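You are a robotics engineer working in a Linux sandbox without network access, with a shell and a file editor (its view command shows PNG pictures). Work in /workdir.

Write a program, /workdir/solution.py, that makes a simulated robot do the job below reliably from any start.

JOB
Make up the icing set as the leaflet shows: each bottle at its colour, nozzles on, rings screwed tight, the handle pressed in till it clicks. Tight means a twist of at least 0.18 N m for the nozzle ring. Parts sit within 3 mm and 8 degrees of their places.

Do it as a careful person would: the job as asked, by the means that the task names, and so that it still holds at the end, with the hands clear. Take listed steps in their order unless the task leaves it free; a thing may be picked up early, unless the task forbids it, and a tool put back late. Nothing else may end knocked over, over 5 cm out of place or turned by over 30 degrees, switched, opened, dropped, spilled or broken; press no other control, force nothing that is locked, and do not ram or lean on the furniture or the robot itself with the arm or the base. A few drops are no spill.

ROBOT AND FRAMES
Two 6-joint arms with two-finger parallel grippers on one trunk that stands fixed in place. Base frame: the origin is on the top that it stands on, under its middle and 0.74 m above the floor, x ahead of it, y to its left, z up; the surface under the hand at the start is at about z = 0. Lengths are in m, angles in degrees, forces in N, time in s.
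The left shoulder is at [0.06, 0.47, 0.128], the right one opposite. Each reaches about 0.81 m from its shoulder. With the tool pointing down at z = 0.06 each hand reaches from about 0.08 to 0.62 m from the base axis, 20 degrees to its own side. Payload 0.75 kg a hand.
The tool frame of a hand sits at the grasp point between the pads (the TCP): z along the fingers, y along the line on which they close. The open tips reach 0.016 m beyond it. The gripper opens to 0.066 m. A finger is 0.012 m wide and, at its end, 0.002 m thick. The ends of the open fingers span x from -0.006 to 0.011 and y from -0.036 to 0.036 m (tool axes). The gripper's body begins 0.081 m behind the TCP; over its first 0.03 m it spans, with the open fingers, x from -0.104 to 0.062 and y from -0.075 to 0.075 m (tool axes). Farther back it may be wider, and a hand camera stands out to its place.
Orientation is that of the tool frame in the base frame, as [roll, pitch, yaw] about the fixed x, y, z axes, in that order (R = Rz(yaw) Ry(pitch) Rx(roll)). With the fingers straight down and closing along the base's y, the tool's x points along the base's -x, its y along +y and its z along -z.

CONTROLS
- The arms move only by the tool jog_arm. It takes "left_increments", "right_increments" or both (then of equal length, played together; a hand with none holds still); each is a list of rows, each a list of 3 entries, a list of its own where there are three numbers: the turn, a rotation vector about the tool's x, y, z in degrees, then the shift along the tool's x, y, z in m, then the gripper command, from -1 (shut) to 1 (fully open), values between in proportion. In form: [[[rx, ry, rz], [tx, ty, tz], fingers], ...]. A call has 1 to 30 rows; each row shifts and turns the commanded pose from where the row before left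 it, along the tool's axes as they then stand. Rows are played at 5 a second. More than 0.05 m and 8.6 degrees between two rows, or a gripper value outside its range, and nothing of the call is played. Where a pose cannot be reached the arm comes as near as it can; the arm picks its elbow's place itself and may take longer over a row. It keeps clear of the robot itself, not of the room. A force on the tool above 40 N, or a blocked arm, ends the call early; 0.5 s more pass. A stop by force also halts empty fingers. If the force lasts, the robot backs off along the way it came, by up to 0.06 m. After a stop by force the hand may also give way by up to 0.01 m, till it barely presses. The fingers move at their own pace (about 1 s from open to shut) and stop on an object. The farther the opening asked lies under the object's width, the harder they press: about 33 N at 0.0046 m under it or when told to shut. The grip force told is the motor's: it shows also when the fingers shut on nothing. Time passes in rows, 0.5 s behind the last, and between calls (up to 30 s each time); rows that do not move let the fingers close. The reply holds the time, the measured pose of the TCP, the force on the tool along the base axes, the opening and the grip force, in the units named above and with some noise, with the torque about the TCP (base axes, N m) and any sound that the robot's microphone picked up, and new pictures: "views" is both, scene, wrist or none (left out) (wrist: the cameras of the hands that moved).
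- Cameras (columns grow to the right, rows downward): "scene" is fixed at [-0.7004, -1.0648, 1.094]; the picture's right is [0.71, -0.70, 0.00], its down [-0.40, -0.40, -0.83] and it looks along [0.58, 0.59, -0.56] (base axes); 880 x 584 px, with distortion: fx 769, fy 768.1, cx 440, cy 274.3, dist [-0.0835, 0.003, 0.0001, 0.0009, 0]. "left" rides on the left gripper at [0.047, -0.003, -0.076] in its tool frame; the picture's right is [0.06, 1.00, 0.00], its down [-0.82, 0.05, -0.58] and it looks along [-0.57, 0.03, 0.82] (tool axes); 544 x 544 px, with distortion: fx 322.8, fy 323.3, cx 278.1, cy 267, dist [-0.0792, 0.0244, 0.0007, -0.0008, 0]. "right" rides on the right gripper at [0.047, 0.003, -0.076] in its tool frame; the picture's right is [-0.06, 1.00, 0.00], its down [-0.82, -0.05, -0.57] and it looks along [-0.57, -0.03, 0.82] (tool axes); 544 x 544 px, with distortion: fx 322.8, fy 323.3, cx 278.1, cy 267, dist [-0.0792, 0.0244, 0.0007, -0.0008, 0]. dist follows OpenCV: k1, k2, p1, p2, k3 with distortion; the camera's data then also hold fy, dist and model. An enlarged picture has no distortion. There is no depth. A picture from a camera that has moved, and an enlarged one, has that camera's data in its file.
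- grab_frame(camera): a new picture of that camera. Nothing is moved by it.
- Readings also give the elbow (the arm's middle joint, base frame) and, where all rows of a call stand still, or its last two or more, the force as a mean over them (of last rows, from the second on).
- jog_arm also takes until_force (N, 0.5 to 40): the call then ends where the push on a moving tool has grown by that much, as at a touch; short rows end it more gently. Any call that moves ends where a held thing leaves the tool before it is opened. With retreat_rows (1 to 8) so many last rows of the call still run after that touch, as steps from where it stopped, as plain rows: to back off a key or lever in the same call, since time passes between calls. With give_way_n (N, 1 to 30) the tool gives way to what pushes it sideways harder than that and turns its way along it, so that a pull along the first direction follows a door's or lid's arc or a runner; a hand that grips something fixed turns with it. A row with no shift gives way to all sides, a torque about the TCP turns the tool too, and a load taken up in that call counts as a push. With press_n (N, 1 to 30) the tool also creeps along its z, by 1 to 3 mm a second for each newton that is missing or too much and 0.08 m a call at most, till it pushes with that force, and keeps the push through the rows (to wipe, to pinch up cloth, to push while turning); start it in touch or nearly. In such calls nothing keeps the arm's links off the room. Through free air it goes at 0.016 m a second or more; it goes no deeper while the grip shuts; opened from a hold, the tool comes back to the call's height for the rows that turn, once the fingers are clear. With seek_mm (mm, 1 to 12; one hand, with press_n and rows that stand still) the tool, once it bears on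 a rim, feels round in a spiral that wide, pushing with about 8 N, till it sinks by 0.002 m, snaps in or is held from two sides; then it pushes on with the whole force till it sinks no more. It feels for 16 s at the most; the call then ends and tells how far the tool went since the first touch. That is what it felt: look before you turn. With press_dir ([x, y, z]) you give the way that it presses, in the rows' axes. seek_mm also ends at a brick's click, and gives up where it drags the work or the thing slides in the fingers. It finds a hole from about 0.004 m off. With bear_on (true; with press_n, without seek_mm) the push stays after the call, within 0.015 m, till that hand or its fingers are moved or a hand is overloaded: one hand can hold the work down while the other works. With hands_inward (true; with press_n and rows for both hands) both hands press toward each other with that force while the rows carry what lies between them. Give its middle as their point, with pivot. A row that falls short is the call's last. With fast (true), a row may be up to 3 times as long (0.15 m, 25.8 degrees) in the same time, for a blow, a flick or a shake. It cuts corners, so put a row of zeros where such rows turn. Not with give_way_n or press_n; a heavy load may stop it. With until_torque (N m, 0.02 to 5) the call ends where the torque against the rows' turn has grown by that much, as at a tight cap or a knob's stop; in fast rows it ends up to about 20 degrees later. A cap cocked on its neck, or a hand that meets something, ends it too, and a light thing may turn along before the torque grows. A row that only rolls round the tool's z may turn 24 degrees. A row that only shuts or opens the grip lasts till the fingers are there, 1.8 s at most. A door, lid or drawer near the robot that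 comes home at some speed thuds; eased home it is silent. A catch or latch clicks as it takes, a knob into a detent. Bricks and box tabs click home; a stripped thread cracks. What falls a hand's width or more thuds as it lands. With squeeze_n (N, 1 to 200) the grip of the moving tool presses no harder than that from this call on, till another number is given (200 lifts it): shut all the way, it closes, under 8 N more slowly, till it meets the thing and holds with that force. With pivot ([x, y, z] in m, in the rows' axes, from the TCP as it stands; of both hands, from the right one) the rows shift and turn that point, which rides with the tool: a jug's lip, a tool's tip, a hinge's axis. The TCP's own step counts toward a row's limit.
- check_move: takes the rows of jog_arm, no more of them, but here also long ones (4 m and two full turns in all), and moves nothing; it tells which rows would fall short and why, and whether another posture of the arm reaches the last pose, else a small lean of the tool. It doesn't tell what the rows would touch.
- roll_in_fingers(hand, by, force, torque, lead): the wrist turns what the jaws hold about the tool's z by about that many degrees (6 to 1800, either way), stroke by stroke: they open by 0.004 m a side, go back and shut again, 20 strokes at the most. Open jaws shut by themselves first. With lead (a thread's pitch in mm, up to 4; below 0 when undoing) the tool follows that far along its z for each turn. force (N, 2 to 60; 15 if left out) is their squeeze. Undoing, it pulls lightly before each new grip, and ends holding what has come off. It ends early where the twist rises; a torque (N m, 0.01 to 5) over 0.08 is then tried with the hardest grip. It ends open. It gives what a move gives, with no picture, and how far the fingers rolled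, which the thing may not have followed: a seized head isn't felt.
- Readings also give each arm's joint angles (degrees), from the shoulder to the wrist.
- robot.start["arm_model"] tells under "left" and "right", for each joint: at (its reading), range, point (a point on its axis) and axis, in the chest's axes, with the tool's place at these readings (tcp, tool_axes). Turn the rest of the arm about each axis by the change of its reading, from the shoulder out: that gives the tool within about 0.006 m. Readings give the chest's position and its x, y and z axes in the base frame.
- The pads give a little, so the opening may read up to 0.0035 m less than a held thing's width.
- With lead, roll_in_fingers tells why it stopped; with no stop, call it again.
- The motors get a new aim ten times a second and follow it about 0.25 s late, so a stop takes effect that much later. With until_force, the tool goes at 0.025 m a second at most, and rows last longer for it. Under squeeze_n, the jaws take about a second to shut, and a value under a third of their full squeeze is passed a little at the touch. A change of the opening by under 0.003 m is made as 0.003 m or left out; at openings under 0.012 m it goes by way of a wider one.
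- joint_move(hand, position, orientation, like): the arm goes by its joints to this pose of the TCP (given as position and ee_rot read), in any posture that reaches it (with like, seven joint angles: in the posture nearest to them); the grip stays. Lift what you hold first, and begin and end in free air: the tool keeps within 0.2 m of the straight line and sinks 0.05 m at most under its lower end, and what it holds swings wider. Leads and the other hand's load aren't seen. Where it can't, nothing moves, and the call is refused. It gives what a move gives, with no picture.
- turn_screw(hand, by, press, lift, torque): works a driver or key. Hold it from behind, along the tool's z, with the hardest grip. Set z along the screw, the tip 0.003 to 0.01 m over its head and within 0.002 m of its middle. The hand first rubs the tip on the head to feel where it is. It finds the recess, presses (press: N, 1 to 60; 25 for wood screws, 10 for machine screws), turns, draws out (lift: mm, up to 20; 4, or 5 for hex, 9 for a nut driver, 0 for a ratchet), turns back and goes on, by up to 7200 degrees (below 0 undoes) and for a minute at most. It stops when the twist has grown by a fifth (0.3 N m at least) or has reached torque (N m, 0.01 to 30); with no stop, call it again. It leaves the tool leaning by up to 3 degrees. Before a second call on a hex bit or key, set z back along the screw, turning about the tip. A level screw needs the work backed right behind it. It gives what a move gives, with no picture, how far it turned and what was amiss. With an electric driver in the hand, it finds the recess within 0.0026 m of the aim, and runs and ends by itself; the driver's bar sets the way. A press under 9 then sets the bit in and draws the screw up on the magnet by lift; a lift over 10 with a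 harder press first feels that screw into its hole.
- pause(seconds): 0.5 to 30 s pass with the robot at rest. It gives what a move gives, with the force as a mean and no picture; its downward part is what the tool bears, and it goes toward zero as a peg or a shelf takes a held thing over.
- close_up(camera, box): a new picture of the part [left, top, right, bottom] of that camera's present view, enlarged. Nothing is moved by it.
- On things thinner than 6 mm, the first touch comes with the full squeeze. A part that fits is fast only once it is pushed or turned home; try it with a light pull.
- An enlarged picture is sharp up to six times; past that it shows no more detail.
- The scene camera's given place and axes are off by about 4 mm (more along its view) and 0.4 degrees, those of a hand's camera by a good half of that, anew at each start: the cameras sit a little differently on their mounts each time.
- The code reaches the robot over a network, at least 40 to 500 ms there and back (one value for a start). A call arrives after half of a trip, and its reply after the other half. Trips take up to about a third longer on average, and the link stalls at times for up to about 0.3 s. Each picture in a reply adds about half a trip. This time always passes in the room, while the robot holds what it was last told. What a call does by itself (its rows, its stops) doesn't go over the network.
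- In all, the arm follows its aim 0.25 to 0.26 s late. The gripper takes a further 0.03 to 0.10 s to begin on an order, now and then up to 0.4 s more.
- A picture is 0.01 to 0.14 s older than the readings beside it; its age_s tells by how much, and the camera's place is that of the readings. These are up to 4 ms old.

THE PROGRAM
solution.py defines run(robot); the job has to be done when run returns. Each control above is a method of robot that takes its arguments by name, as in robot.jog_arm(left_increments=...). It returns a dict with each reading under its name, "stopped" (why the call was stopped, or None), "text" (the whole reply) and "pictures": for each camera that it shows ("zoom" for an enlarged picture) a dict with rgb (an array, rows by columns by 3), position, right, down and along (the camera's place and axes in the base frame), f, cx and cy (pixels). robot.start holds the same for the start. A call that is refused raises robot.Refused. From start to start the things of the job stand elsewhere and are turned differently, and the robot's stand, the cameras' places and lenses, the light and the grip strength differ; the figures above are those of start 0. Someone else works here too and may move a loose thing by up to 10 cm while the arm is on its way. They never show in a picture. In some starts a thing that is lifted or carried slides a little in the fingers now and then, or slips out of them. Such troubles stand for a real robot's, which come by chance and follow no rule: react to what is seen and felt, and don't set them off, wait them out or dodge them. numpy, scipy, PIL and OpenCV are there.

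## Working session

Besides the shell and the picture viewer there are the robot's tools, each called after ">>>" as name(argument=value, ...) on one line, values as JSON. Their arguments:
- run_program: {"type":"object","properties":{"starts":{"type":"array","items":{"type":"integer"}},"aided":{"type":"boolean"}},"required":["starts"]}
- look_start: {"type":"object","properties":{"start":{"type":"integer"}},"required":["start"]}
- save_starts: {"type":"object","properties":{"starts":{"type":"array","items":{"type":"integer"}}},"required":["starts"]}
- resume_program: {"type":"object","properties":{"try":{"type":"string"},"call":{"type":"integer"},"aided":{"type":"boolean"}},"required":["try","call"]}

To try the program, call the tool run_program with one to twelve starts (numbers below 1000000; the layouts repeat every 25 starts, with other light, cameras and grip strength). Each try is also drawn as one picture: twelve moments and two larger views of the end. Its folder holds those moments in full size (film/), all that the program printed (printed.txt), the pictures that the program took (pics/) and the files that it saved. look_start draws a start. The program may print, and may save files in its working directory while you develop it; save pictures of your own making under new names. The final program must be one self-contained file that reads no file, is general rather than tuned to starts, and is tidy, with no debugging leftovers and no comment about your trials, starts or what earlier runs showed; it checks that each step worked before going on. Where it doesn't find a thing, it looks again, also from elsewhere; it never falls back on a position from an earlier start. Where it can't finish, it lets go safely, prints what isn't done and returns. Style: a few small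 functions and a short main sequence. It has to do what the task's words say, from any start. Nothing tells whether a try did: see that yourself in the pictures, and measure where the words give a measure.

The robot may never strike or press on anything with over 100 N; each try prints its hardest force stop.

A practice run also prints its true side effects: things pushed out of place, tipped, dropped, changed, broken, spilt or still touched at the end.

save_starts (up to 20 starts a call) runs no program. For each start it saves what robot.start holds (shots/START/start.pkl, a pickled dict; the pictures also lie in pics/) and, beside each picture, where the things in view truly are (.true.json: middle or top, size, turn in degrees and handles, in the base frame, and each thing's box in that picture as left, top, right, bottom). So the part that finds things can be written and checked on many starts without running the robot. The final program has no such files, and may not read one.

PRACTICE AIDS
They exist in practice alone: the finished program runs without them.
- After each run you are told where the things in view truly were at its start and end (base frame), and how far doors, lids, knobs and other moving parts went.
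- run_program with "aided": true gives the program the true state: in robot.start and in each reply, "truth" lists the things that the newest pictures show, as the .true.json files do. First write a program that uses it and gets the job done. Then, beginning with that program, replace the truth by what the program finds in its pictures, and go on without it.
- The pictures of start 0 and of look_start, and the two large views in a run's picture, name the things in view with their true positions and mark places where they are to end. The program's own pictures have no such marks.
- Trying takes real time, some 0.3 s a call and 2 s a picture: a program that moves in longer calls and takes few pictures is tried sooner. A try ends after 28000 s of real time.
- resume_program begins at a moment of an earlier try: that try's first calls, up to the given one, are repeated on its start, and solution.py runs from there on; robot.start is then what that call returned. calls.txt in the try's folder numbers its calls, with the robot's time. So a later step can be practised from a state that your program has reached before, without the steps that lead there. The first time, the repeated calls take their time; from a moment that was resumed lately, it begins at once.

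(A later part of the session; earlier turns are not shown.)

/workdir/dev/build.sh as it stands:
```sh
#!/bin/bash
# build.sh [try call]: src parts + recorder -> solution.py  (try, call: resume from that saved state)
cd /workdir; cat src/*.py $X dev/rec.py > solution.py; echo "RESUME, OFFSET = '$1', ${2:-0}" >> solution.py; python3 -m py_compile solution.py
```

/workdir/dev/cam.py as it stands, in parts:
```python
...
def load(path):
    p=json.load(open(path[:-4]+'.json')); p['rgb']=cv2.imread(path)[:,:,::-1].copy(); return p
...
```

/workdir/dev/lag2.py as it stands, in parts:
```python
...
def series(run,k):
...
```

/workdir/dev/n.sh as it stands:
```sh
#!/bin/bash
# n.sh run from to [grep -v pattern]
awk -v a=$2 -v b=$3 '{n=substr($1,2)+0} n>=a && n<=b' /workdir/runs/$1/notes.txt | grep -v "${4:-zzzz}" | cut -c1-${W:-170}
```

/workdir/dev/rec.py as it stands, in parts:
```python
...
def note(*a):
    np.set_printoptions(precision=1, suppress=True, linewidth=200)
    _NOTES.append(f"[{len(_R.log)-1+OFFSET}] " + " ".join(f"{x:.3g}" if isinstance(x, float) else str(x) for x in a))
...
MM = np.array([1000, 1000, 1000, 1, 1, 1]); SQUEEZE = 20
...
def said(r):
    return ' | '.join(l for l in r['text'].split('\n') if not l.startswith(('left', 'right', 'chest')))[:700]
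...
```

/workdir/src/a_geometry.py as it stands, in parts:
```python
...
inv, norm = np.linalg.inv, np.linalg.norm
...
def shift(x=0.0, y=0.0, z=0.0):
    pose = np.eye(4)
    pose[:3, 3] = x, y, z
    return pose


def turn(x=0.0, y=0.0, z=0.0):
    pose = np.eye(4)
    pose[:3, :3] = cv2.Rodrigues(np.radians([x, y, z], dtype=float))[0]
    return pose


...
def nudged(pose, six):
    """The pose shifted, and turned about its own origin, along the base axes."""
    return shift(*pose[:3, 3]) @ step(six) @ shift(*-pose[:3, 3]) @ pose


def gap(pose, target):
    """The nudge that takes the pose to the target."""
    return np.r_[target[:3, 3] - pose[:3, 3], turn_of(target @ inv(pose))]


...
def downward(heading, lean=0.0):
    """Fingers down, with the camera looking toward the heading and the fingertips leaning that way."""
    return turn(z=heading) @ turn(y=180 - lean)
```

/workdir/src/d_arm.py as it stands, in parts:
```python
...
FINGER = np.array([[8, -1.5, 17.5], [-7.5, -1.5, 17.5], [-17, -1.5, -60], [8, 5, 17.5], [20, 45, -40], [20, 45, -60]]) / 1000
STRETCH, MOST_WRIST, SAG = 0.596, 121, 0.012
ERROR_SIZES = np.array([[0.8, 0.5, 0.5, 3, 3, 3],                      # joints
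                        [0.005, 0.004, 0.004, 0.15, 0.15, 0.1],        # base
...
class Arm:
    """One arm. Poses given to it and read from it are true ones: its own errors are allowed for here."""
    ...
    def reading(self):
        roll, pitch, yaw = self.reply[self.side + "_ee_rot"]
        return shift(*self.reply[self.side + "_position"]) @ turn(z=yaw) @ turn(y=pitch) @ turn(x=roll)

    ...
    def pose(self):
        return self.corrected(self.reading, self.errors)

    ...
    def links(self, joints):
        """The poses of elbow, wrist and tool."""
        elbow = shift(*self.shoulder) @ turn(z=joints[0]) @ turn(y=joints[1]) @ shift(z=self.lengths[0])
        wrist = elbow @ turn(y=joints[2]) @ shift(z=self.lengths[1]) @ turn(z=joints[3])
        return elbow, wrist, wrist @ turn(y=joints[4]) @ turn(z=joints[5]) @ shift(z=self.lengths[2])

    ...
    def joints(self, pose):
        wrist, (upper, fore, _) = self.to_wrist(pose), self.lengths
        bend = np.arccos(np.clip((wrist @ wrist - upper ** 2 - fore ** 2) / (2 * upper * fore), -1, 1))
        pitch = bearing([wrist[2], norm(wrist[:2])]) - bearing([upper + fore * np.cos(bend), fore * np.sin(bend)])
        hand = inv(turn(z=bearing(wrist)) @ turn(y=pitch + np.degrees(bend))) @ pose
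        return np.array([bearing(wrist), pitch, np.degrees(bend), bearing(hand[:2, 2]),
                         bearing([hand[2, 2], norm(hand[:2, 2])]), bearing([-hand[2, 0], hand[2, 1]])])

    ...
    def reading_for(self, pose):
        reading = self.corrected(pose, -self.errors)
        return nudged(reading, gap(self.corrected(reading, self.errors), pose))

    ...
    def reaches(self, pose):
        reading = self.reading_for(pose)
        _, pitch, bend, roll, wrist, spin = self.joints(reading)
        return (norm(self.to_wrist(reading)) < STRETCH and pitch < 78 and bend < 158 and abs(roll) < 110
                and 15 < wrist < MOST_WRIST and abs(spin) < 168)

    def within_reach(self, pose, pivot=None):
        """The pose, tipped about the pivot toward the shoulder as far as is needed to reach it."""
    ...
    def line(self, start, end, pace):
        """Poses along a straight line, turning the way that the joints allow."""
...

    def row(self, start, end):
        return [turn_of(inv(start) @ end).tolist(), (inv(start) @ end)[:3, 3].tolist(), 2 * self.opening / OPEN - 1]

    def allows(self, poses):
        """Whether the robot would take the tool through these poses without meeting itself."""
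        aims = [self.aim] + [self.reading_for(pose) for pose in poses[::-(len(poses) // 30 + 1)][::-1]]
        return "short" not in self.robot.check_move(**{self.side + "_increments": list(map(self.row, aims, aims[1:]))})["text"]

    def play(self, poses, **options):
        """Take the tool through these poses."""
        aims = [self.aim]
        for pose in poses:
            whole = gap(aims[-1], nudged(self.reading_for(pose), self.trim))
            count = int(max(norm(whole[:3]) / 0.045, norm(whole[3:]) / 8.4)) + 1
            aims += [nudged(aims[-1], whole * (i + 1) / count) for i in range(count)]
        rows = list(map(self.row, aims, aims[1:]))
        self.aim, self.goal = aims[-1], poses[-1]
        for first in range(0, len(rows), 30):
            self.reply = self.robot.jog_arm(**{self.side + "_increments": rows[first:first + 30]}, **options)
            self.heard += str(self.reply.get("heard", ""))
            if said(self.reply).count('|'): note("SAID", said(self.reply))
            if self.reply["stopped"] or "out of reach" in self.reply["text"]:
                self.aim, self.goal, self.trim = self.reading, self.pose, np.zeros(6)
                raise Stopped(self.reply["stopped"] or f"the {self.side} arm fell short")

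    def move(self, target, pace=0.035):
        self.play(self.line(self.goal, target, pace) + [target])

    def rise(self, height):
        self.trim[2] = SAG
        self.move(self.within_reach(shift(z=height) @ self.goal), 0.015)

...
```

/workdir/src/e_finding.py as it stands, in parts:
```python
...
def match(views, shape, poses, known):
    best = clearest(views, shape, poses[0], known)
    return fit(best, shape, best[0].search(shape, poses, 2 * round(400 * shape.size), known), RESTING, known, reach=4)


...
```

View /tmp/m.png

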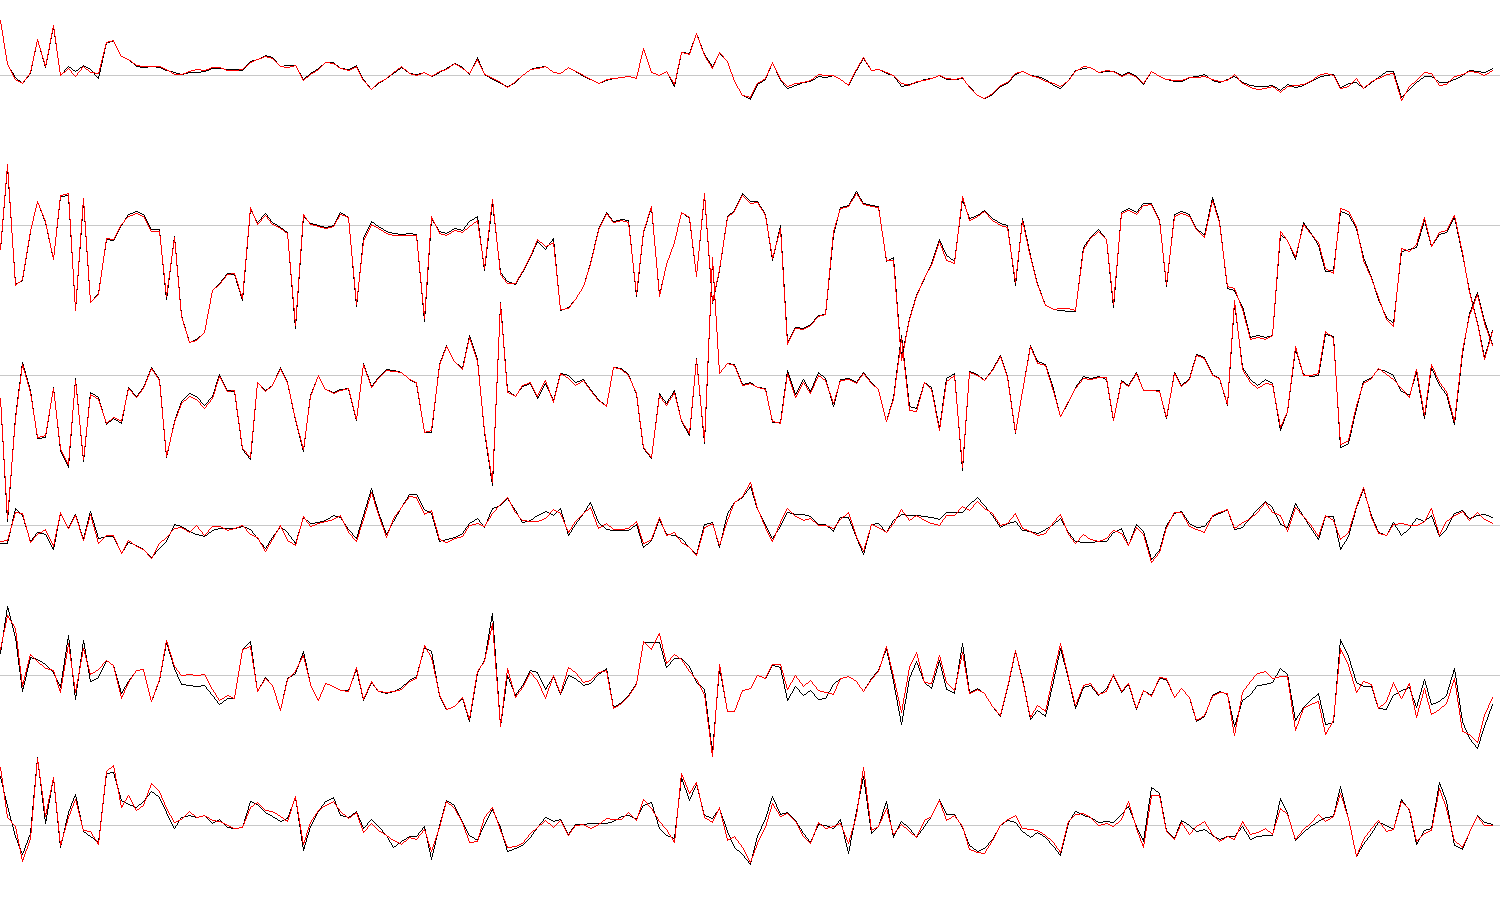

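```bash
cd /workdir && cat > /tmp/t.py <<'E'
__name__='x'
exec(open('/workdir/dev/lag2.py').read())
a,rows=series('020_start3','right')
pq=pm=None
for i,aim,rd,t in rows:
    q,m=a.joints(aim),a.joints(rd)
    if 86<=i<=115: print(i,'dcmd',q-pq,'dmeas',m-pm,'lag',q-m,'tau',t.round(1))
    pq,pm=q,m
E
python3 /tmp/t.py
```

```text
87 dcmd [-32.21 -27.44  42.4   -0.44 -15.14 -14.39] dmeas [-32.27 -28.31  41.23   0.15 -14.71 -14.52] lag [ 0.03  0.09 -0.03 -0.18  0.05  0.08] tau [ 0.1  0.7  2.6  0.   1.1 -0.1]
89 dcmd [ 0.06  3.08  6.16 -0.24 -9.38  0.39] dmeas [-0.1   2.32  6.42 -0.24 -9.55  0.36] lag [ 0.19  0.84 -0.3  -0.18  0.22  0.11] tau [ 0.2  1.4  1.6 -0.   0.  -0. ]
90 dcmd [ 0.16  2.35  1.58 -0.01 -3.27  0.06] dmeas [ 0.08  2.71  1.19 -0.03 -3.13  0.05] lag [ 0.27  0.48  0.1  -0.16  0.08  0.11] tau [0.1 1.6 1.6 0.  0.  0. ]
91 dcmd [ 0.08  0.37  1.2   0.02 -1.66 -0.01] dmeas [ 0.11  0.3   1.22  0.01 -1.52  0.09] lag [ 0.25  0.55  0.08 -0.15 -0.06  0.02] tau [ 0.   1.4  1.5 -0.  -0.   0. ]
92 dcmd [-0.02  0.45  0.35  0.01 -0.89 -0.09] dmeas [ 0.03  0.65  0.25  0.06 -0.99 -0.01] lag [ 0.19  0.35  0.17 -0.2   0.04 -0.07] tau [0.1 1.8 1.9 0.1 0.1 0. ]
93 dcmd [-0.06 -0.21  0.11 -0.05  0.1  -0.09] dmeas [ 0.05  0.03  0.23 -0.05 -0.17 -0.23] lag [ 0.09  0.11  0.05 -0.2   0.31  0.07] tau [-0.   0.8  2.4 -0.   1.  -0. ]
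94 dcmd [-0.11 -0.24 -0.12  0.    0.26  0.14] dmeas [ 0.04 -0.02  0.03 -0.05  0.08  0.06] lag [-0.05 -0.11 -0.11 -0.14  0.49  0.15] tau [ 0.1 -0.1  1.3  0.1  1.2  0. ]
95 dcmd [-0.14 -0.22 -0.15  0.06  0.18  0.08] dmeas [-0.02 -0.03  0.    0.05  0.83  0.16] lag [-0.18 -0.3  -0.27 -0.14 -0.16  0.06] tau [-0.2 -1.5 -1.9 -0.1 -0.2  0. ]
96 dcmd [0. 0. 0. 0. 0. 0.] dmeas [-0.2   0.02 -0.03  0.15 -0.26 -0.18] lag [ 0.02 -0.32 -0.24 -0.29  0.1   0.24] tau [0.2 0.3 1.  0.2 0.8 0. ]
97 dcmd [ 0.   -5.15 -7.25  0.02 12.39 -0.04] dmeas [-0.11 -4.57 -6.86  0.01 12.37 -0.04] lag [ 0.13 -0.89 -0.62 -0.29  0.12  0.25] tau [ 0.  -2.8 -2.1  0.1  0.4  0.1]
102 dcmd [ 44.24  24.35 -38.1    0.6   13.95  25.71] dmeas [ 44.25  23.43 -39.    -0.15  14.13  25.76] lag [ 0.12  0.03  0.28  0.46 -0.06  0.2 ] tau [-0.1  1.8  1.8  0.   0.3  0. ]
104 dcmd [ 0.12  0.47  3.89  0.44 -4.18  0.28] dmeas [ 0.14  0.65  3.52  0.01 -3.87  0.69] lag [ 0.1  -0.14  0.65  0.89 -0.37 -0.22] tau [-0.2  0.8  0.6 -0.  -0.1  0. ]
105 dcmd [-0.03  0.21  2.01  0.43 -2.32 -0.41] dmeas [ 0.01  0.    2.23  0.51 -2.33 -0.01] lag [ 0.06  0.07  0.42  0.81 -0.36 -0.62] tau [ 0.3  1.2  1.5  0.2  0.4 -0. ]
106 dcmd [-0.04  0.39  0.45 -0.09 -0.84 -0.37] dmeas [-0.05  0.34  0.55  0.1  -1.09 -0.39] lag [ 0.08  0.12  0.32  0.62 -0.12 -0.59] tau [0.2 1.3 1.2 0.2 0.1 0. ]
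107 dcmd [ 0.01  0.16  0.29 -0.19 -0.28  0.03] dmeas [-0.    0.18  0.06 -0.   -0.03 -0.2 ] lag [ 0.09  0.1   0.55  0.43 -0.37 -0.36] tau [ 0.   1.4  1.4  0.   0.2 -0. ]
108 dcmd [ 0.01 -0.02  0.24 -0.18 -0.25  0.23] dmeas [ 0.17 -0.03  0.7  -0.3  -0.78  0.22] lag [-0.08  0.1   0.09  0.55  0.16 -0.35] tau [0.2 1.4 1.6 0.  0.4 0. ]
109 dcmd [-0.16 -0.   -0.45  0.11  0.53  0.03] dmeas [ 0.01 -0.02  0.08 -0.    0.34  0.02] lag [-0.25  0.12 -0.43  0.66  0.35 -0.35] tau [-0.3 -0.4 -1.8 -0.1 -1.  -0. ]
110 dcmd [-0.18  0.03 -0.54  0.12  0.19 -0.  ] dmeas [-0.01  0.13 -0.3  -0.    0.47  0.2 ] lag [-0.42  0.02 -0.66  0.78  0.07 -0.55] tau [-0.1 -2.1 -4.6  0.1 -2.7 -0. ]
112 dcmd [-0.15  0.15 -0.24  0.14 -0.31 -0.34] dmeas [-0.21 -0.03  0.06  0.2  -0.43 -0.36] lag [-0.36  0.2  -0.96  0.72  0.2  -0.52] tau [-0.5 -2.3 -5.2 -0.1 -3.3 -0. ]
113 dcmd [-0.01  1.64  3.79  0.03 -5.43 -0.12] dmeas [-0.05  0.42  1.91  0.04 -4.23  0.16] lag [-0.32  1.42  0.92  0.71 -1.   -0.8 ] tau [-0.7  9.1  4.7 -0.2 -0.9 -0. ]
114 dcmd [-0.    0.24  0.4   0.   -0.64 -0.01] dmeas [-0.01  0.34  0.57 -0.   -0.51  0.18] lag [-0.31  1.32  0.76  0.71 -1.13 -0.99] tau [ 0.1  8.4  3.2  0.1 -1.7 -0.1]
115 dcmd [-0.    0.24  0.39  0.   -0.64 -0.01] dmeas [-0.07  0.28  0.48  0.11 -0.46 -0.31] lag [-0.25  1.28  0.66  0.61 -1.31 -0.7 ] tau [-0.3  8.1  2.9 -0.1 -1.8 -0.1]
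```

```bash
cd /workdir && cat > dev/sett.py <<'E'
import sys,re,glob,numpy as np,collections
D=collections.defaultdict(list)
for f in sum([glob.glob(f'/workdir/runs/{a}*/notes.txt') for a in sys.argv[1:]],[]):
    seq=[]
    for l in open(f):
        m=re.match(r'\[\d+\]\s+settle (\S+) \[(.*?)\]',l)
        if not m: seq=[]; continue
        seq.append(m[1]); v=np.array(m[2].split(),float); D[' '.join(seq)].append((np.hypot(*v[:2]),v[2]))
for k in sorted(D):
    a=np.array(D[k])
    if len(a)>3: print(f'{k:36s} n={len(a):3d} xy',np.percentile(a[:,0],[50,90,100]).round(1),'z',np.percentile(a[:,1],[0,10,50,90,100]).round(1))
E
python3 dev/sett.py 020; python3 - <<'E'
import pickle
L=pickle.load(open('/workdir/runs/020_start3/log.pkl','rb'))
for n,kw,r in L:
    if n=='check_move': print(r); break
E
dev/n.sh 020_start0 0 999 | grep -n "TROUBLE\|TAKE\|STOCK" | cut -c1-150
```

```text
0                                    n= 56 xy [1.1 1.7 3. ] z [-6.  -3.   0.2  3.6  5.8]
0 0                                  n= 45 xy [0.9 1.8 2.8] z [-5.2 -2.   0.8  5.2  9.8]
0 0 0                                n= 34 xy [0.8 1.4 1.8] z [-3.9 -1.5  1.5  3.9  5.4]
0 0 0 0                              n= 28 xy [0.8 1.4 1.7] z [-1.2 -0.6  1.2  4.2  8.2]
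0.018                                n= 46 xy [1.6 2.6 3.4] z [-9.5 -5.4 -2.2 11.9 18. ]
0.018 0.008                          n= 46 xy [0.9 1.7 2.3] z [-2.1 -1.4  0.8  7.6 11.7]
0.018 0.008 0.003                    n= 46 xy [0.7 1.7 2.3] z [-3.5 -1.9  0.   3.8  8.5]
0.018 0.008 0.003 0                  n= 46 xy [0.6 1.3 1.8] z [-5.3 -2.8  0.   4.   7.5]
0.018 0.008 0.003 0 0                n= 25 xy [0.9 1.9 3.5] z [-3.2 -1.8  1.8  4.5  6.8]
0.018 0.008 0.003 0 0 0              n= 21 xy [1.  1.9 2.7] z [-5.6 -2.9  1.5  3.5  4.6]
0.018 0.008 0.003 0 0 0 0            n= 18 xy [1.1 2.3 3. ] z [-4.7 -3.3  1.2  2.5  3.5]
0.02                                 n= 12 xy [1.3 2.1 2.7] z [-5.2 -5.2  0.4  6.7  7.1]
0.02 0.008                           n= 12 xy [0.6 1.2 1.5] z [-3.9 -3.3  1.2  6.3 14.5]
0.02 0.008 0.003                     n= 12 xy [0.7 1.  1.6] z [-4.4 -3.6 -0.6  1.   9.6]
0.02 0.008 0.003 0                   n= 12 xy [0.6 0.9 0.9] z [-6.1 -1.7 -0.4  2.1  3.8]
0.02 0.008 0.003 0 0                 n=  7 xy [0.5 1.1 1.1] z [-4.  -2.6  1.   5.3  7.3]
0.02 0.008 0.003 0 0 0               n=  6 xy [0.8 1.4 1.4] z [-1.7 -0.6  1.5  4.6  5.7]
0.02 0.008 0.003 0 0 0 0             n=  5 xy [0.9 2.1 2.2] z [-1.4 -1.2 -0.6 -0.   0. ]
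0.03                                 n= 43 xy [1.3 3.8 5.1] z [-9.4 -7.1 -4.1 -1.8  6.4]
0.03 0.012                           n= 43 xy [0.9 2.1 4.4] z [-2.7 -0.8  0.   1.2  8.9]
0.03 0.012 0.004                     n= 43 xy [0.6 1.4 1.7] z [-1.3 -0.6  0.1  0.7  1. ]
0.03 0.012 0.004 0                   n= 43 xy [0.7 1.3 2.2] z [-2.7 -0.6  0.1  1.1  1.9]
0.03 0.012 0.004 0 0                 n= 16 xy [0.9 1.8 2.1] z [-2.7  0.2  1.2  1.8  2. ]
0.03 0.012 0.004 0 0 0               n= 11 xy [0.8 1.6 2.4] z [-1.3  0.4  1.7  2.   2.2]
0.03 0.012 0.004 0 0 0 0             n=  9 xy [0.7 2.1 3.5] z [-1.  -0.3  1.5  2.   2.6]
{'stopped': None, 'text': 'every row is in reach', 'every row is in reach': '', 'truth': [{'name': 'icing caddy', 'centre': [0.208, 0.045, 0.031], 'size': [0.196, 0.196, 0.062], 'yaw': 79.0, 'tilt': 0, 'foot_top_z': [0.0, 0.062]}, {'name': 'pink icing bottle', 'centre': [0.345, -0.269, 0.049], 'size': [0.046, 0.046, 0.098], 'yaw': 61.0, 'tilt': 0, 'foot_top_z': [0.0, 0.099]}, {'name': 'star nozzle', 'centre': [0.063, 0.154, 0.016], 'size': [0.023, 0.023, 0.032], 'yaw': 66.0, 'tilt': 0, 'foot_top_z': [0.0, 0.032]}, {'name': 'yellow icing bottle', 'centre': [0.273, 0.213, 0.049], 'size': [0.046, 0.046, 0.098], 'yaw': 59.0, 'tilt': 0, 'foot_top_z': [0.0, 0.099]}, {'name': 'star nozzle', 'centre': [0.051, 0.285, 0.016], 'size': [0.023, 0.023, 0.032], 'yaw': -9.0, 'tilt': 0, 'foot_top_z': [0.0, 0.032]}, {'name': 'blue icing bottle', 'centre': [0.363, -0.146, 0.049], 'size': [0.046, 0.046, 0.098], 'yaw': -53.0, 'tilt': 0, 'foot_top_z': [0.0, 0.099]}, {'name': 'star nozzle', 'centre': [0.139, 0.21, 0.016], 'size': [0.023, 0.023, 0.032], 'yaw': -49.0, 'tilt': 0, 'foot_top_z': [0.0, 0.032]}, {'name': 'green icing bottle', 'centre': [0.31, 0.344, 0.049], 'size': [0.046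, 0.046, 0.098], 'yaw': -74.0, 'tilt': 0, 'foot_top_z': [0.0, 0.099]}, {'name': 'star nozzle', 'centre': [0.108, 0.257, 0.016], 'size': [0.023, 0.023, 0.032], 'yaw': 25.0, 'tilt': 0, 'foot_top_z': [0.0, 0.032]}, {'name': 'nozzle ring', 'centre': [0.171, -0.174, 0.009], 'size': [0.036, 0.036, 0.018], 'yaw': -6.0, 'tilt': 0, 'foot_top_z': [0.0, 0.018]}, {'name': 'nozzle ring', 'centre': [0.045, -0.211, 0.009], 'size': [0.036, 0.036, 0.018], 'yaw': -95.0, 'tilt': 0, 'foot_top_z': [0.0, 0.018]}, {'name': 'nozzle ring', 'centre': [0.168, -0.114, 0.009], 'size': [0.036, 0.036, 0.018], 'yaw': 33.0, 'tilt': 0, 'foot_top_z': [0.0, 0.018]}, {'name': 'nozzle ring', 'centre': [0.126, -0.305, 0.009], 'size': [0.036, 0.036, 0.018], 'yaw': -4.0, 'tilt': 0, 'foot_top_z': [0.0, 0.018]}, {'name': 'caddy handle', 'centre': [0.224, 0.404, 0.074], 'size': [0.03, 0.03, 0.132], 'yaw': -86.0, 'tilt': 0, 'foot_top_z': [0.008, 0.14]}, {'name': 'handle block', 'centre': [0.224, 0.404, 0.014], 'size': [0.056, 0.056, 0.028], 'yaw': -86.0, 'tilt': 0, 'foot_top_z': [0.0, 0.028]}], 'pictures': {}}
10:[55] STOCK [('yellow bottle', [400.0, 177.0, 50.0], 0), ('green bottle', [408.0, 296.0, 50.0], 0), ('blue bottle', [450.0, -264.0, 51.0], 0), ('pin
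12:[57] TAKE green bottle left 40 0.00572
35:[88] TAKE yellow bottle left 10 0.00785
62:[119] TAKE pink bottle right 0 0.00851
87:[151] TAKE blue bottle right 0 0.00873
109:[183] TAKE nozzle right 0 0.0065
133:[219] TAKE nozzle right -10 0.00649
160:[250] TAKE nozzle left 20 0.00465
164:[255] TROUBLE the nozzle is not where it should be
177:[295] STOCK [('ring', [365.0, -207.0, 9.0], 0), ('ring', [161.0, -117.0, 9.0], 0), ('ring', [231.0, -286.0, 9.0], 0), ('ring', [183.0, -217.0, 10.
179:[298] TAKE nozzle left 20 0.00465
207:[330] TAKE nozzle left 0 0.00648
237:[371] TAKE ring right 10 0.00792
260:[406] TAKE ring right 0 0.0089
284:[444] TAKE ring right 0 0.00877
311:[482] TAKE ring right 10 0.00785
516:[813] TAKE handle left 40 0.00654
582:[915] STOCK [('block', [138.0, 216.0, 14.0], 0)]
```

```bash
cd /workdir && cat > dev/x_6.py <<'E'
def sync(a, pose):
    rot = Rotation.from_matrix(pose[:3, :3]).as_euler("xyz", degrees=True)
    a.reply = a.robot.joint_move(hand=a.side, position=pose[:3, 3].tolist(), orientation=rot.tolist(), like=a.reply[a.side + "_joint angles"])
    a.aim = a.goal = pose
    note("JM", said(a.reply), gap(a.reading, pose) * MM)
def run(robot):
    a = Arm(robot, "left")
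    sync(a, a.reading)
    for r in (.25, .4, .5, .535):
        P = shift(.06 + r, .47, .17) @ downward(0)
        a.move(P); sync(a, P)
        q0 = a.joints(P); fix = inv(a.links(q0)[2]) @ P
        for d in np.cumsum([-2.4] + [.4] * 10 + [-.4] * 10 + [1] * 4 + [-1] * 4):
            a.play([a.links(q0 + d * np.array([1, 1, -1, 1, 1, 1]))[2] @ fix] * 2)
            note(r, round(d, 1), ((a.joints(a.aim) - a.joints(a.reading)) * 100).round().astype(int))
E
X=dev/x_6.py dev/build.sh
```

```text
(no output)
```

>>> run_program(starts=[0,25,50], aided=true)

```text
start 0: the program ran to its end; ended at 136 s after 125 calls; force stops 0; side effects: none; picture: runs/021_start0/film.png
truly, at the start (base frame, m): icing caddy middle [0.335, -0.05, 0.031], turned -13.0 degrees; pink icing bottle middle [0.443, -0.365, 0.049], turned -24.0 degrees; star nozzle middle [0.117, 0.038, 0.016], turned -155.0 degrees; yellow icing bottle middle [0.401, 0.175, 0.049], turned 19.0 degrees; star nozzle middle [0.082, 0.082, 0.016], turned -176.0 degrees; blue icing bottle middle [0.451, -0.266, 0.049], turned 81.0 degrees; star nozzle middle [0.324, 0.129, 0.016], turned -48.0 degrees; green icing bottle middle [0.409, 0.294, 0.049], turned 37.0 degrees; star nozzle middle [0.303, 0.21, 0.016], turned 64.0 degrees; nozzle ring middle [0.162, -0.119, 0.009], turned 58.0 degrees; nozzle ring middle [0.232, -0.288, 0.009], turned -106.0 degrees; nozzle ring middle [0.366, -0.209, 0.009], turned -74.0 degrees; nozzle ring middle [0.183, -0.219, 0.009], turned 116.0 degrees; caddy handle middle [0.125, 0.255, 0.012], turned 32.0 degrees; handle block middle [0.139, 0.215, 0.014], turned -99.0 degrees; icing set leaflet middle [0.614, 0.016, 0.133], turned -94.0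 degrees
truly, at the end (base frame, m): icing caddy middle [0.335, -0.05, 0.031], turned -13.0 degrees; pink icing bottle middle [0.443, -0.365, 0.049], turned -24.0 degrees; star nozzle middle [0.117, 0.038, 0.016], turned -155.0 degrees; yellow icing bottle middle [0.401, 0.175, 0.049], turned 19.0 degrees; star nozzle middle [0.082, 0.082, 0.016], turned -176.0 degrees; blue icing bottle middle [0.451, -0.266, 0.049], turned 81.0 degrees; star nozzle middle [0.324, 0.129, 0.016], turned -48.0 degrees; green icing bottle middle [0.409, 0.294, 0.049], turned 37.0 degrees; star nozzle middle [0.303, 0.21, 0.016], turned 64.0 degrees; nozzle ring middle [0.162, -0.119, 0.009], turned 58.0 degrees; nozzle ring middle [0.232, -0.288, 0.009], turned -106.0 degrees; nozzle ring middle [0.366, -0.209, 0.009], turned -74.0 degrees; nozzle ring middle [0.183, -0.219, 0.009], turned 116.0 degrees; caddy handle middle [0.125, 0.255, 0.012], turned 32.0 degrees; icing set leaflet middle [0.614, 0.016, 0.133], turned -94.0 degrees
real 88 cpu 1

start 25: the program ran to its end; ended at 144 s after 125 calls; force stops 0; side effects: none; picture: runs/021_start25/film.png
truly, at the start (base frame, m): icing caddy middle [0.335, -0.05, 0.031], turned -13.0 degrees; pink icing bottle middle [0.443, -0.365, 0.049], turned -24.0 degrees; star nozzle middle [0.117, 0.038, 0.016], turned -155.0 degrees; yellow icing bottle middle [0.401, 0.175, 0.049], turned 19.0 degrees; star nozzle middle [0.082, 0.082, 0.016], turned -176.0 degrees; blue icing bottle middle [0.451, -0.266, 0.049], turned 81.0 degrees; star nozzle middle [0.324, 0.129, 0.016], turned -48.0 degrees; green icing bottle middle [0.409, 0.294, 0.049], turned 37.0 degrees; star nozzle middle [0.303, 0.21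, 0.016], turned 64.0 degrees; nozzle ring middle [0.162, -0.119, 0.009], turned 58.0 degrees; nozzle ring middle [0.232, -0.288, 0.009], turned -106.0 degrees; nozzle ring middle [0.366, -0.209, 0.009], turned -74.0 degrees; nozzle ring middle [0.183, -0.219, 0.009], turned 116.0 degrees; caddy handle middle [0.125, 0.255, 0.012], turned 32.0 degrees; handle block middle [0.139, 0.215, 0.014], turned -99.0 degrees; icing set leaflet middle [0.614, 0.016, 0.133], turned -94.0 degrees
truly, at the end (base frame, m): icing caddy middle [0.335, -0.05, 0.031], turned -13.0 degrees; pink icing bottle middle [0.443, -0.365, 0.049], turned -24.0 degrees; star nozzle middle [0.117, 0.038, 0.016], turned -155.0 degrees; yellow icing bottle middle [0.401, 0.175, 0.049], turned 19.0 degrees; star nozzle middle [0.082, 0.082, 0.016], turned -176.0 degrees; blue icing bottle middle [0.451, -0.266, 0.049], turned 81.0 degrees; star nozzle middle [0.324, 0.129, 0.016], turned -48.0 degrees; green icing bottle middle [0.409, 0.294, 0.049], turned 37.0 degrees; star nozzle middle [0.303, 0.21, 0.016], turned 64.0 degrees; nozzle ring middle [0.162, -0.119, 0.009], turned 58.0 degrees; nozzle ring middle [0.232, -0.288, 0.009], turned -106.0 degrees; nozzle ring middle [0.366, -0.209, 0.009], turned -74.0 degrees; nozzle ring middle [0.183, -0.219, 0.009], turned 116.0 degrees; caddy handle middle [0.125, 0.255, 0.012], turned 32.0 degrees; icing set leaflet middle [0.614, 0.016, 0.133], turned -94.0 degrees
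real 91 cpu 1

start 50: the program ran to its end; ended at 141 s after 125 calls; force stops 0; side effects: none; picture: runs/021_start50/film.png
truly, at the start (base frame, m): icing caddy middle [0.335, -0.05, 0.031], turned -13.0 degrees; pink icing bottle middle [0.443, -0.365, 0.049], turned -24.0 degrees; star nozzle middle [0.117, 0.038, 0.016], turned -155.0 degrees; yellow icing bottle middle [0.401, 0.175, 0.049], turned 19.0 degrees; star nozzle middle [0.082, 0.082, 0.016], turned -176.0 degrees; blue icing bottle middle [0.451, -0.266, 0.049], turned 81.0 degrees; star nozzle middle [0.324, 0.129, 0.016], turned -48.0 degrees; green icing bottle middle [0.409, 0.294, 0.049], turned 37.0 degrees; star nozzle middle [0.303, 0.21, 0.016], turned 64.0 degrees; nozzle ring middle [0.162, -0.119, 0.009], turned 58.0 degrees; nozzle ring middle [0.232, -0.288, 0.009], turned -106.0 degrees; nozzle ring middle [0.366, -0.209, 0.009], turned -74.0 degrees; nozzle ring middle [0.183, -0.219, 0.009], turned 116.0 degrees; caddy handle middle [0.125, 0.255, 0.012], turned 32.0 degrees; handle block middle [0.139, 0.215, 0.014], turned -99.0 degrees; icing set leaflet middle [0.614, 0.016, 0.133], turned -94.0 degrees
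truly, at the end (base frame, m): icing caddy middle [0.335, -0.05, 0.031], turned -13.0 degrees; pink icing bottle middle [0.443, -0.365, 0.049], turned -24.0 degrees; star nozzle middle [0.117, 0.038, 0.016], turned -155.0 degrees; yellow icing bottle middle [0.401, 0.175, 0.049], turned 19.0 degrees; star nozzle middle [0.082, 0.082, 0.016], turned -176.0 degrees; blue icing bottle middle [0.451, -0.266, 0.049], turned 81.0 degrees; star nozzle middle [0.324, 0.129, 0.016], turned -48.0 degrees; green icing bottle middle [0.409, 0.294, 0.049], turned 37.0 degrees; star nozzle middle [0.303, 0.21, 0.016], turned 64.0 degrees; nozzle ring middle [0.162, -0.119, 0.009], turned 58.0 degrees; nozzle ring middle [0.232, -0.288, 0.009], turned -106.0 degrees; nozzle ring middle [0.366, -0.209, 0.009], turned -74.0 degrees; nozzle ring middle [0.183, -0.219, 0.009], turned 116.0 degrees; caddy handle middle [0.125, 0.255, 0.012], turned 32.0 degrees; icing set leaflet middle [0.614, 0.016, 0.133], turned -94.0 degrees
real 90 cpu 1
```

```bash
cd /workdir && grep JM runs/021_start0/notes.txt | cut -c1-300; cat > /tmp/t.py <<'E'
import numpy as np,cv2,re
img=np.full((960,1300,3),255,np.uint8)
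for s,c in((0,(0,0,0)),(25,(0,0,255)),(50,(255,0,0))):
    A=np.array([re.sub(r'[\[\]]',' ',l).split()[1:] for l in open(f'/workdir/runs/021_start{s}/notes.txt') if 'JM' not in l and 'SAID' not in l],float)
    for j in range(6):
        y=[60,220,450,620,750,880][j]
        for g in(-1,-.5,0,.5): cv2.line(img,(0,int(y-g*80)),(1300,int(y-g*80)),(150,150,150) if g==0 else (230,230,230))
        cv2.polylines(img,[np.int32(np.c_[np.arange(len(A))*11,y-A[:,2+j]*.8])],False,c)
cv2.imwrite('/tmp/m.png',img)
E
python3 /tmp/t.py
```

```text
[1] JM time_s: 0.8 [-0.5  0.4  4.3 -0.5 -0.3  0. ]
[3] JM time_s: 4.8 [ 0.5  1.2  3.4 -0.2 -1.1  0. ]
[34] JM time_s: 38.1 [ 3.4  1.2  5.8  0.2 -1.  -0.2]
[65] JM time_s: 71.6 [ 1.9  1.5  7.1  0.1 -0.9 -0. ]
[96] JM time_s: 104.7 [ 1.3 -0.2  8.2  0.1 -1.3 -0. ]
```

View /tmp/m.png

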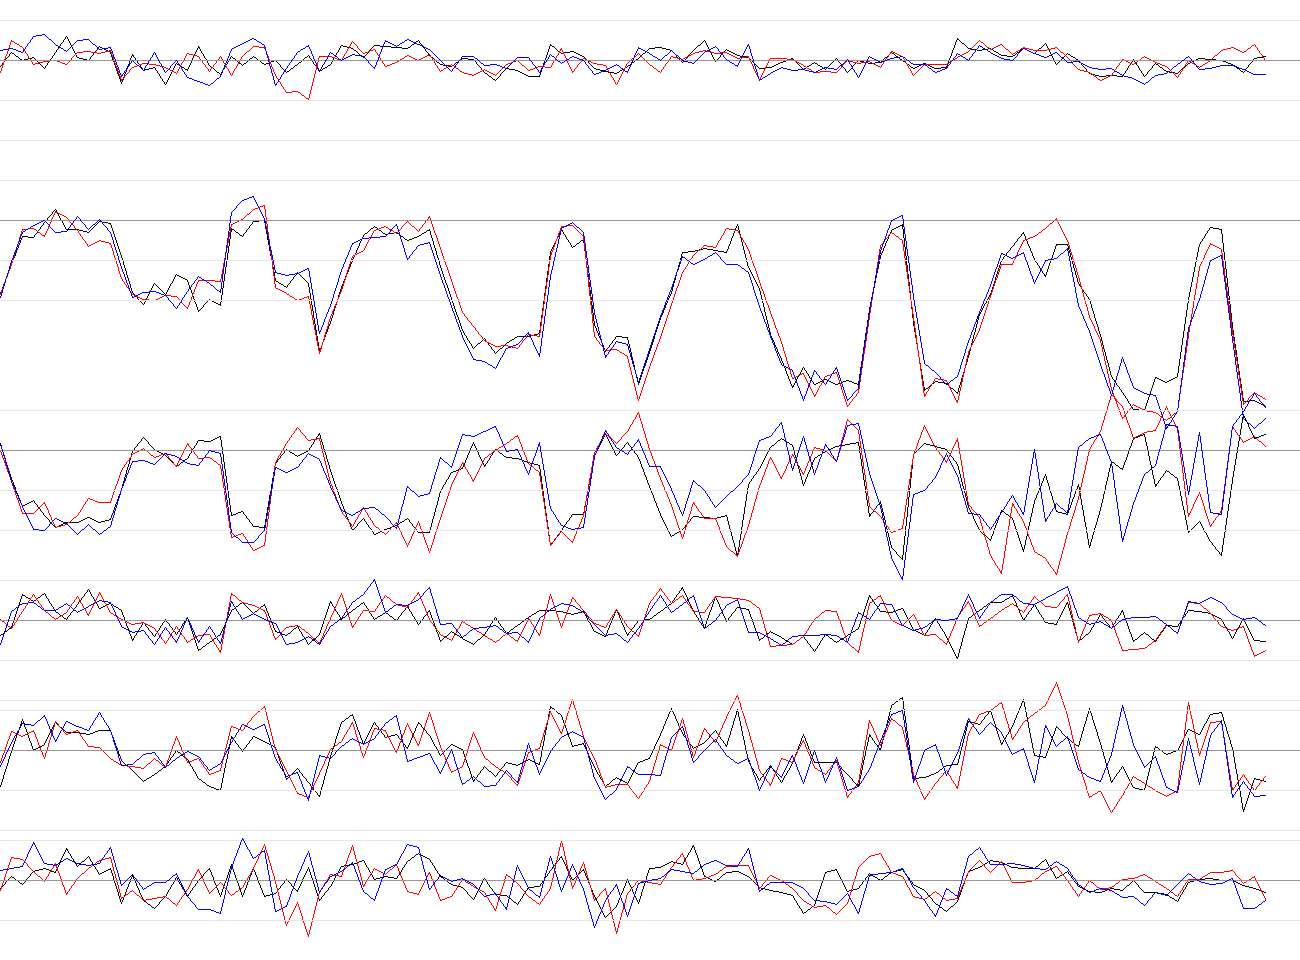

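```bash
cd /workdir && cp -r src src_v1 && python3 - <<'E'
import re
s=open('src/d_arm.py').read()
s=s.replace('''STRETCH, MOST_WRIST, SAG = 0.596, 121, 0.012
''','''STRETCH, MOST_WRIST = 0.598, 121
''')
s=s.replace('''    def row(self, start, end):''','''    def lead(self, last, joints):
        """How far the command has to run ahead of the soft joints, against weight and friction, to take them on from last."""
        elbow, wrist, tool = (norm(link[:2, 3] - self.shoulder[:2]) for link in self.links(joints))
        hand = 0.8 * wrist + 0.2 * tool
        sag = np.array([0, 2.2 * hand, 1.5 * (hand - np.sign(joints[1]) * elbow), 0, 0, 0])
        return (0.65 * sag + [0.07, 0, 0.1, 0.12, 0.22, 0.15]) * np.clip((joints - last) / 0.05, -1, 1) - sag

    def row(self, start, end):''')
s=s.replace('''        aims = [self.aim]
        for pose in poses:
            whole = gap(aims[-1], nudged(self.reading_for(pose), self.trim))
''','''        aims, path = [self.aim], [self.joints(self.reading)] + [self.joints(self.reading_for(pose)) for pose in poses]
        for last, joints in zip(path, path[1:]):
            whole = gap(aims[-1], nudged(self.links(joints + self.lead(last, joints))[2], self.trim))
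''')
s=s.replace('''        rows = list(map(self.row, aims, aims[1:]))
        self.aim, self.goal''','''        rows = list(map(self.row, aims, aims[1:] + aims[-1:]))
        self.aim, self.goal''')
s=s.replace('''self.play(self.line(self.goal, target, pace) + [target])''','''self.play(self.line(self.goal, target, pace))''')
s=s.replace('''        self.trim[2] = SAG
''','''        self.trim[2] = 0
''')
s=s.replace('''    def move(self, target''','''    def anchor(self):
        """Give the command as an absolute pose, since rows only add to it and a stop changes it."""
        angles = Rotation.from_matrix(self.aim[:3, :3]).as_euler("xyz", degrees=True)
        with suppress(self.robot.Refused):
            self.reply = self.robot.joint_move(hand=self.side, position=self.aim[:3, 3].tolist(), orientation=angles.tolist(),
                                               like=self.reply[self.side + "_joint angles"])

    def move(self, target''')
open('src/d_arm.py','w').write(s)
E
cat > dev/x_7.py <<'E'
def run(robot):
    a = Arm(robot, "left"); a.anchor(); b = Arm(robot, "right"); b.move(b.rest)
    rng = np.random.default_rng(int(abs(a.reading[0, 3] * 1e4) + abs(a.reading[2, 3] * 1e4)))
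    n = 0
    while n < 22:
        r, az, head, lean = rng.uniform(.25, .7), rng.uniform(-10, 0), rng.uniform(-150, 150), rng.choice([0, 0, 10, 20, 40, -20])
        P = shift(.06, .47, .13) @ turn(z=az) @ shift(r) @ downward(head, lean)
        if not a.reaches(shift(z=.03) @ P) or (r < .45 and rng.random() < .6): continue
        n += 1; a.trim = np.zeros(6)
        def show(tag, last):
            q = a.joints(a.reading_for(a.goal))
            note(tag, round(r, 2), lean, gap(a.pose, a.goal) * MM)
            DATA.append((tag, r, lean, gap(a.pose, a.goal) * MM, last, a.joints(a.reading), a.joints(a.aim)))
        for tag, h, trim in (("arrive", .06, 0), ("down", .04, 0), ("d2", .03, 1), ("fix", .03, 1), ("fix2", .03, 1), ("lower", 0, 0), ("rise", .03, 0)):
            last = a.joints(a.reading); a.trim += trim * gap(a.pose, a.goal)
            a.move(a.within_reach(shift(z=h) @ P), .035 if tag == "arrive" else .008); show(tag, last)
    pickle.dump(DATA, open("data.pkl", "wb"))
DATA = []
E
X=dev/x_7.py dev/build.sh
```

```text
(no output)
```

>>> run_program(starts=[0,25,50], aided=true)

```text
start 0: the program ran to its end; ended at 273 s after 159 calls; force stops 0; side effects: none; picture: runs/022_start0/film.png
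truly, at the start (base frame, m): icing caddy middle [0.335, -0.05, 0.031], turned -13.0 degrees; pink icing bottle middle [0.443, -0.365, 0.049], turned -24.0 degrees; star nozzle middle [0.117, 0.038, 0.016], turned -155.0 degrees; yellow icing bottle middle [0.401, 0.175, 0.049], turned 19.0 degrees; star nozzle middle [0.082, 0.082, 0.016], turned -176.0 degrees; blue icing bottle middle [0.451, -0.266, 0.049], turned 81.0 degrees; star nozzle middle [0.324, 0.129, 0.016], turned -48.0 degrees; green icing bottle middle [0.409, 0.294, 0.049], turned 37.0 degrees; star nozzle middle [0.303, 0.21, 0.016], turned 64.0 degrees; nozzle ring middle [0.162, -0.119, 0.009], turned 58.0 degrees; nozzle ring middle [0.232, -0.288, 0.009], turned -106.0 degrees; nozzle ring middle [0.366, -0.209, 0.009], turned -74.0 degrees; nozzle ring middle [0.183, -0.219, 0.009], turned 116.0 degrees; caddy handle middle [0.125, 0.255, 0.012], turned 32.0 degrees; handle block middle [0.139, 0.215, 0.014], turned -99.0 degrees; icing set leaflet middle [0.614, 0.016, 0.133], turned -94.0 degrees
truly, at the end (base frame, m): icing caddy middle [0.335, -0.05, 0.031], turned -13.0 degrees; pink icing bottle middle [0.443, -0.365, 0.049], turned -24.0 degrees; star nozzle middle [0.117, 0.038, 0.016], turned -155.0 degrees; yellow icing bottle middle [0.401, 0.175, 0.049], turned 19.0 degrees; star nozzle middle [0.082, 0.082, 0.016], turned -176.0 degrees; blue icing bottle middle [0.451, -0.266, 0.049], turned 81.0 degrees; star nozzle middle [0.324, 0.129, 0.016], turned -48.0 degrees; green icing bottle middle [0.409, 0.294, 0.049], turned 37.0 degrees; star nozzle middle [0.303, 0.21, 0.016], turned 64.0 degrees; nozzle ring middle [0.162, -0.119, 0.009], turned 58.0 degrees; nozzle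 ring middle [0.232, -0.288, 0.009], turned -106.0 degrees; nozzle ring middle [0.366, -0.209, 0.009], turned -74.0 degrees; nozzle ring middle [0.183, -0.219, 0.009], turned 116.0 degrees; caddy handle middle [0.125, 0.255, 0.012], turned 32.0 degrees; handle block middle [0.139, 0.215, 0.014], turned -99.0 degrees
real 182 cpu 2

start 25: the program ran to its end; ended at 297 s after 160 calls; force stops 0; side effects: none; picture: runs/022_start25/film.png
truly, at the start (base frame, m): icing caddy middle [0.335, -0.05, 0.031], turned -13.0 degrees; pink icing bottle middle [0.443, -0.365, 0.049], turned -24.0 degrees; star nozzle middle [0.117, 0.038, 0.016], turned -155.0 degrees; yellow icing bottle middle [0.401, 0.175, 0.049], turned 19.0 degrees; star nozzle middle [0.082, 0.082, 0.016], turned -176.0 degrees; blue icing bottle middle [0.451, -0.266, 0.049], turned 81.0 degrees; star nozzle middle [0.324, 0.129, 0.016], turned -48.0 degrees; green icing bottle middle [0.409, 0.294, 0.049], turned 37.0 degrees; star nozzle middle [0.303, 0.21, 0.016], turned 64.0 degrees; nozzle ring middle [0.162, -0.119, 0.009], turned 58.0 degrees; nozzle ring middle [0.232, -0.288, 0.009], turned -106.0 degrees; nozzle ring middle [0.366, -0.209, 0.009], turned -74.0 degrees; nozzle ring middle [0.183, -0.219, 0.009], turned 116.0 degrees; caddy handle middle [0.125, 0.255, 0.012], turned 32.0 degrees; handle block middle [0.139, 0.215, 0.014], turned -99.0 degrees; icing set leaflet middle [0.614, 0.016, 0.133], turned -94.0 degrees
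truly, at the end (base frame, m): icing caddy middle [0.335, -0.05, 0.031], turned -13.0 degrees; pink icing bottle middle [0.443, -0.365, 0.049], turned -24.0 degrees; star nozzle middle [0.117, 0.038, 0.016], turned -155.0 degrees; yellow icing bottle middle [0.401, 0.175, 0.049], turned 19.0 degrees; star nozzle middle [0.082, 0.082, 0.016], turned -176.0 degrees; blue icing bottle middle [0.451, -0.266, 0.049], turned 81.0 degrees; star nozzle middle [0.324, 0.129, 0.016], turned -48.0 degrees; green icing bottle middle [0.409, 0.294, 0.049], turned 37.0 degrees; star nozzle middle [0.303, 0.21, 0.016], turned 64.0 degrees; nozzle ring middle [0.162, -0.119, 0.009], turned 58.0 degrees; nozzle ring middle [0.232, -0.288, 0.009], turned -106.0 degrees; nozzle ring middle [0.366, -0.209, 0.009], turned -74.0 degrees; nozzle ring middle [0.183, -0.219, 0.009], turned 116.0 degrees; caddy handle middle [0.125, 0.255, 0.012], turned 32.0 degrees; icing set leaflet middle [0.614, 0.016, 0.133], turned -94.0 degrees
real 197 cpu 2

start 50: the program ran to its end; ended at 287 s after 159 calls; force stops 0; side effects: none; picture: runs/022_start50/film.png
truly, at the start (base frame, m): icing caddy middle [0.335, -0.05, 0.031], turned -13.0 degrees; pink icing bottle middle [0.443, -0.365, 0.049], turned -24.0 degrees; star nozzle middle [0.117, 0.038, 0.016], turned -155.0 degrees; yellow icing bottle middle [0.401, 0.175, 0.049], turned 19.0 degrees; star nozzle middle [0.082, 0.082, 0.016], turned -176.0 degrees; blue icing bottle middle [0.451, -0.266, 0.049], turned 81.0 degrees; star nozzle middle [0.324, 0.129, 0.016], turned -48.0 degrees; green icing bottle middle [0.409, 0.294, 0.049], turned 37.0 degrees; star nozzle middle [0.303, 0.21, 0.016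], turned 64.0 degrees; nozzle ring middle [0.162, -0.119, 0.009], turned 58.0 degrees; nozzle ring middle [0.232, -0.288, 0.009], turned -106.0 degrees; nozzle ring middle [0.366, -0.209, 0.009], turned -74.0 degrees; nozzle ring middle [0.183, -0.219, 0.009], turned 116.0 degrees; caddy handle middle [0.125, 0.255, 0.012], turned 32.0 degrees; handle block middle [0.139, 0.215, 0.014], turned -99.0 degrees; icing set leaflet middle [0.614, 0.016, 0.133], turned -94.0 degrees
truly, at the end (base frame, m): icing caddy middle [0.335, -0.05, 0.031], turned -13.0 degrees; pink icing bottle middle [0.443, -0.365, 0.049], turned -24.0 degrees; star nozzle middle [0.117, 0.038, 0.016], turned -155.0 degrees; yellow icing bottle middle [0.401, 0.175, 0.049], turned 19.0 degrees; star nozzle middle [0.082, 0.082, 0.016], turned -176.0 degrees; blue icing bottle middle [0.451, -0.266, 0.049], turned 81.0 degrees; star nozzle middle [0.324, 0.129, 0.016], turned -48.0 degrees; green icing bottle middle [0.409, 0.294, 0.049], turned 37.0 degrees; star nozzle middle [0.303, 0.21, 0.016], turned 64.0 degrees; nozzle ring middle [0.162, -0.119, 0.009], turned 58.0 degrees; nozzle ring middle [0.232, -0.288, 0.009], turned -106.0 degrees; nozzle ring middle [0.366, -0.209, 0.009], turned -74.0 degrees; nozzle ring middle [0.183, -0.219, 0.009], turned 116.0 degrees; caddy handle middle [0.125, 0.255, 0.012], turned 32.0 degrees; handle block middle [0.139, 0.215, 0.014], turned -99.0 degrees; icing set leaflet middle [0.614, 0.016, 0.133], turned -94.0 degrees
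real 186 cpu 2
```

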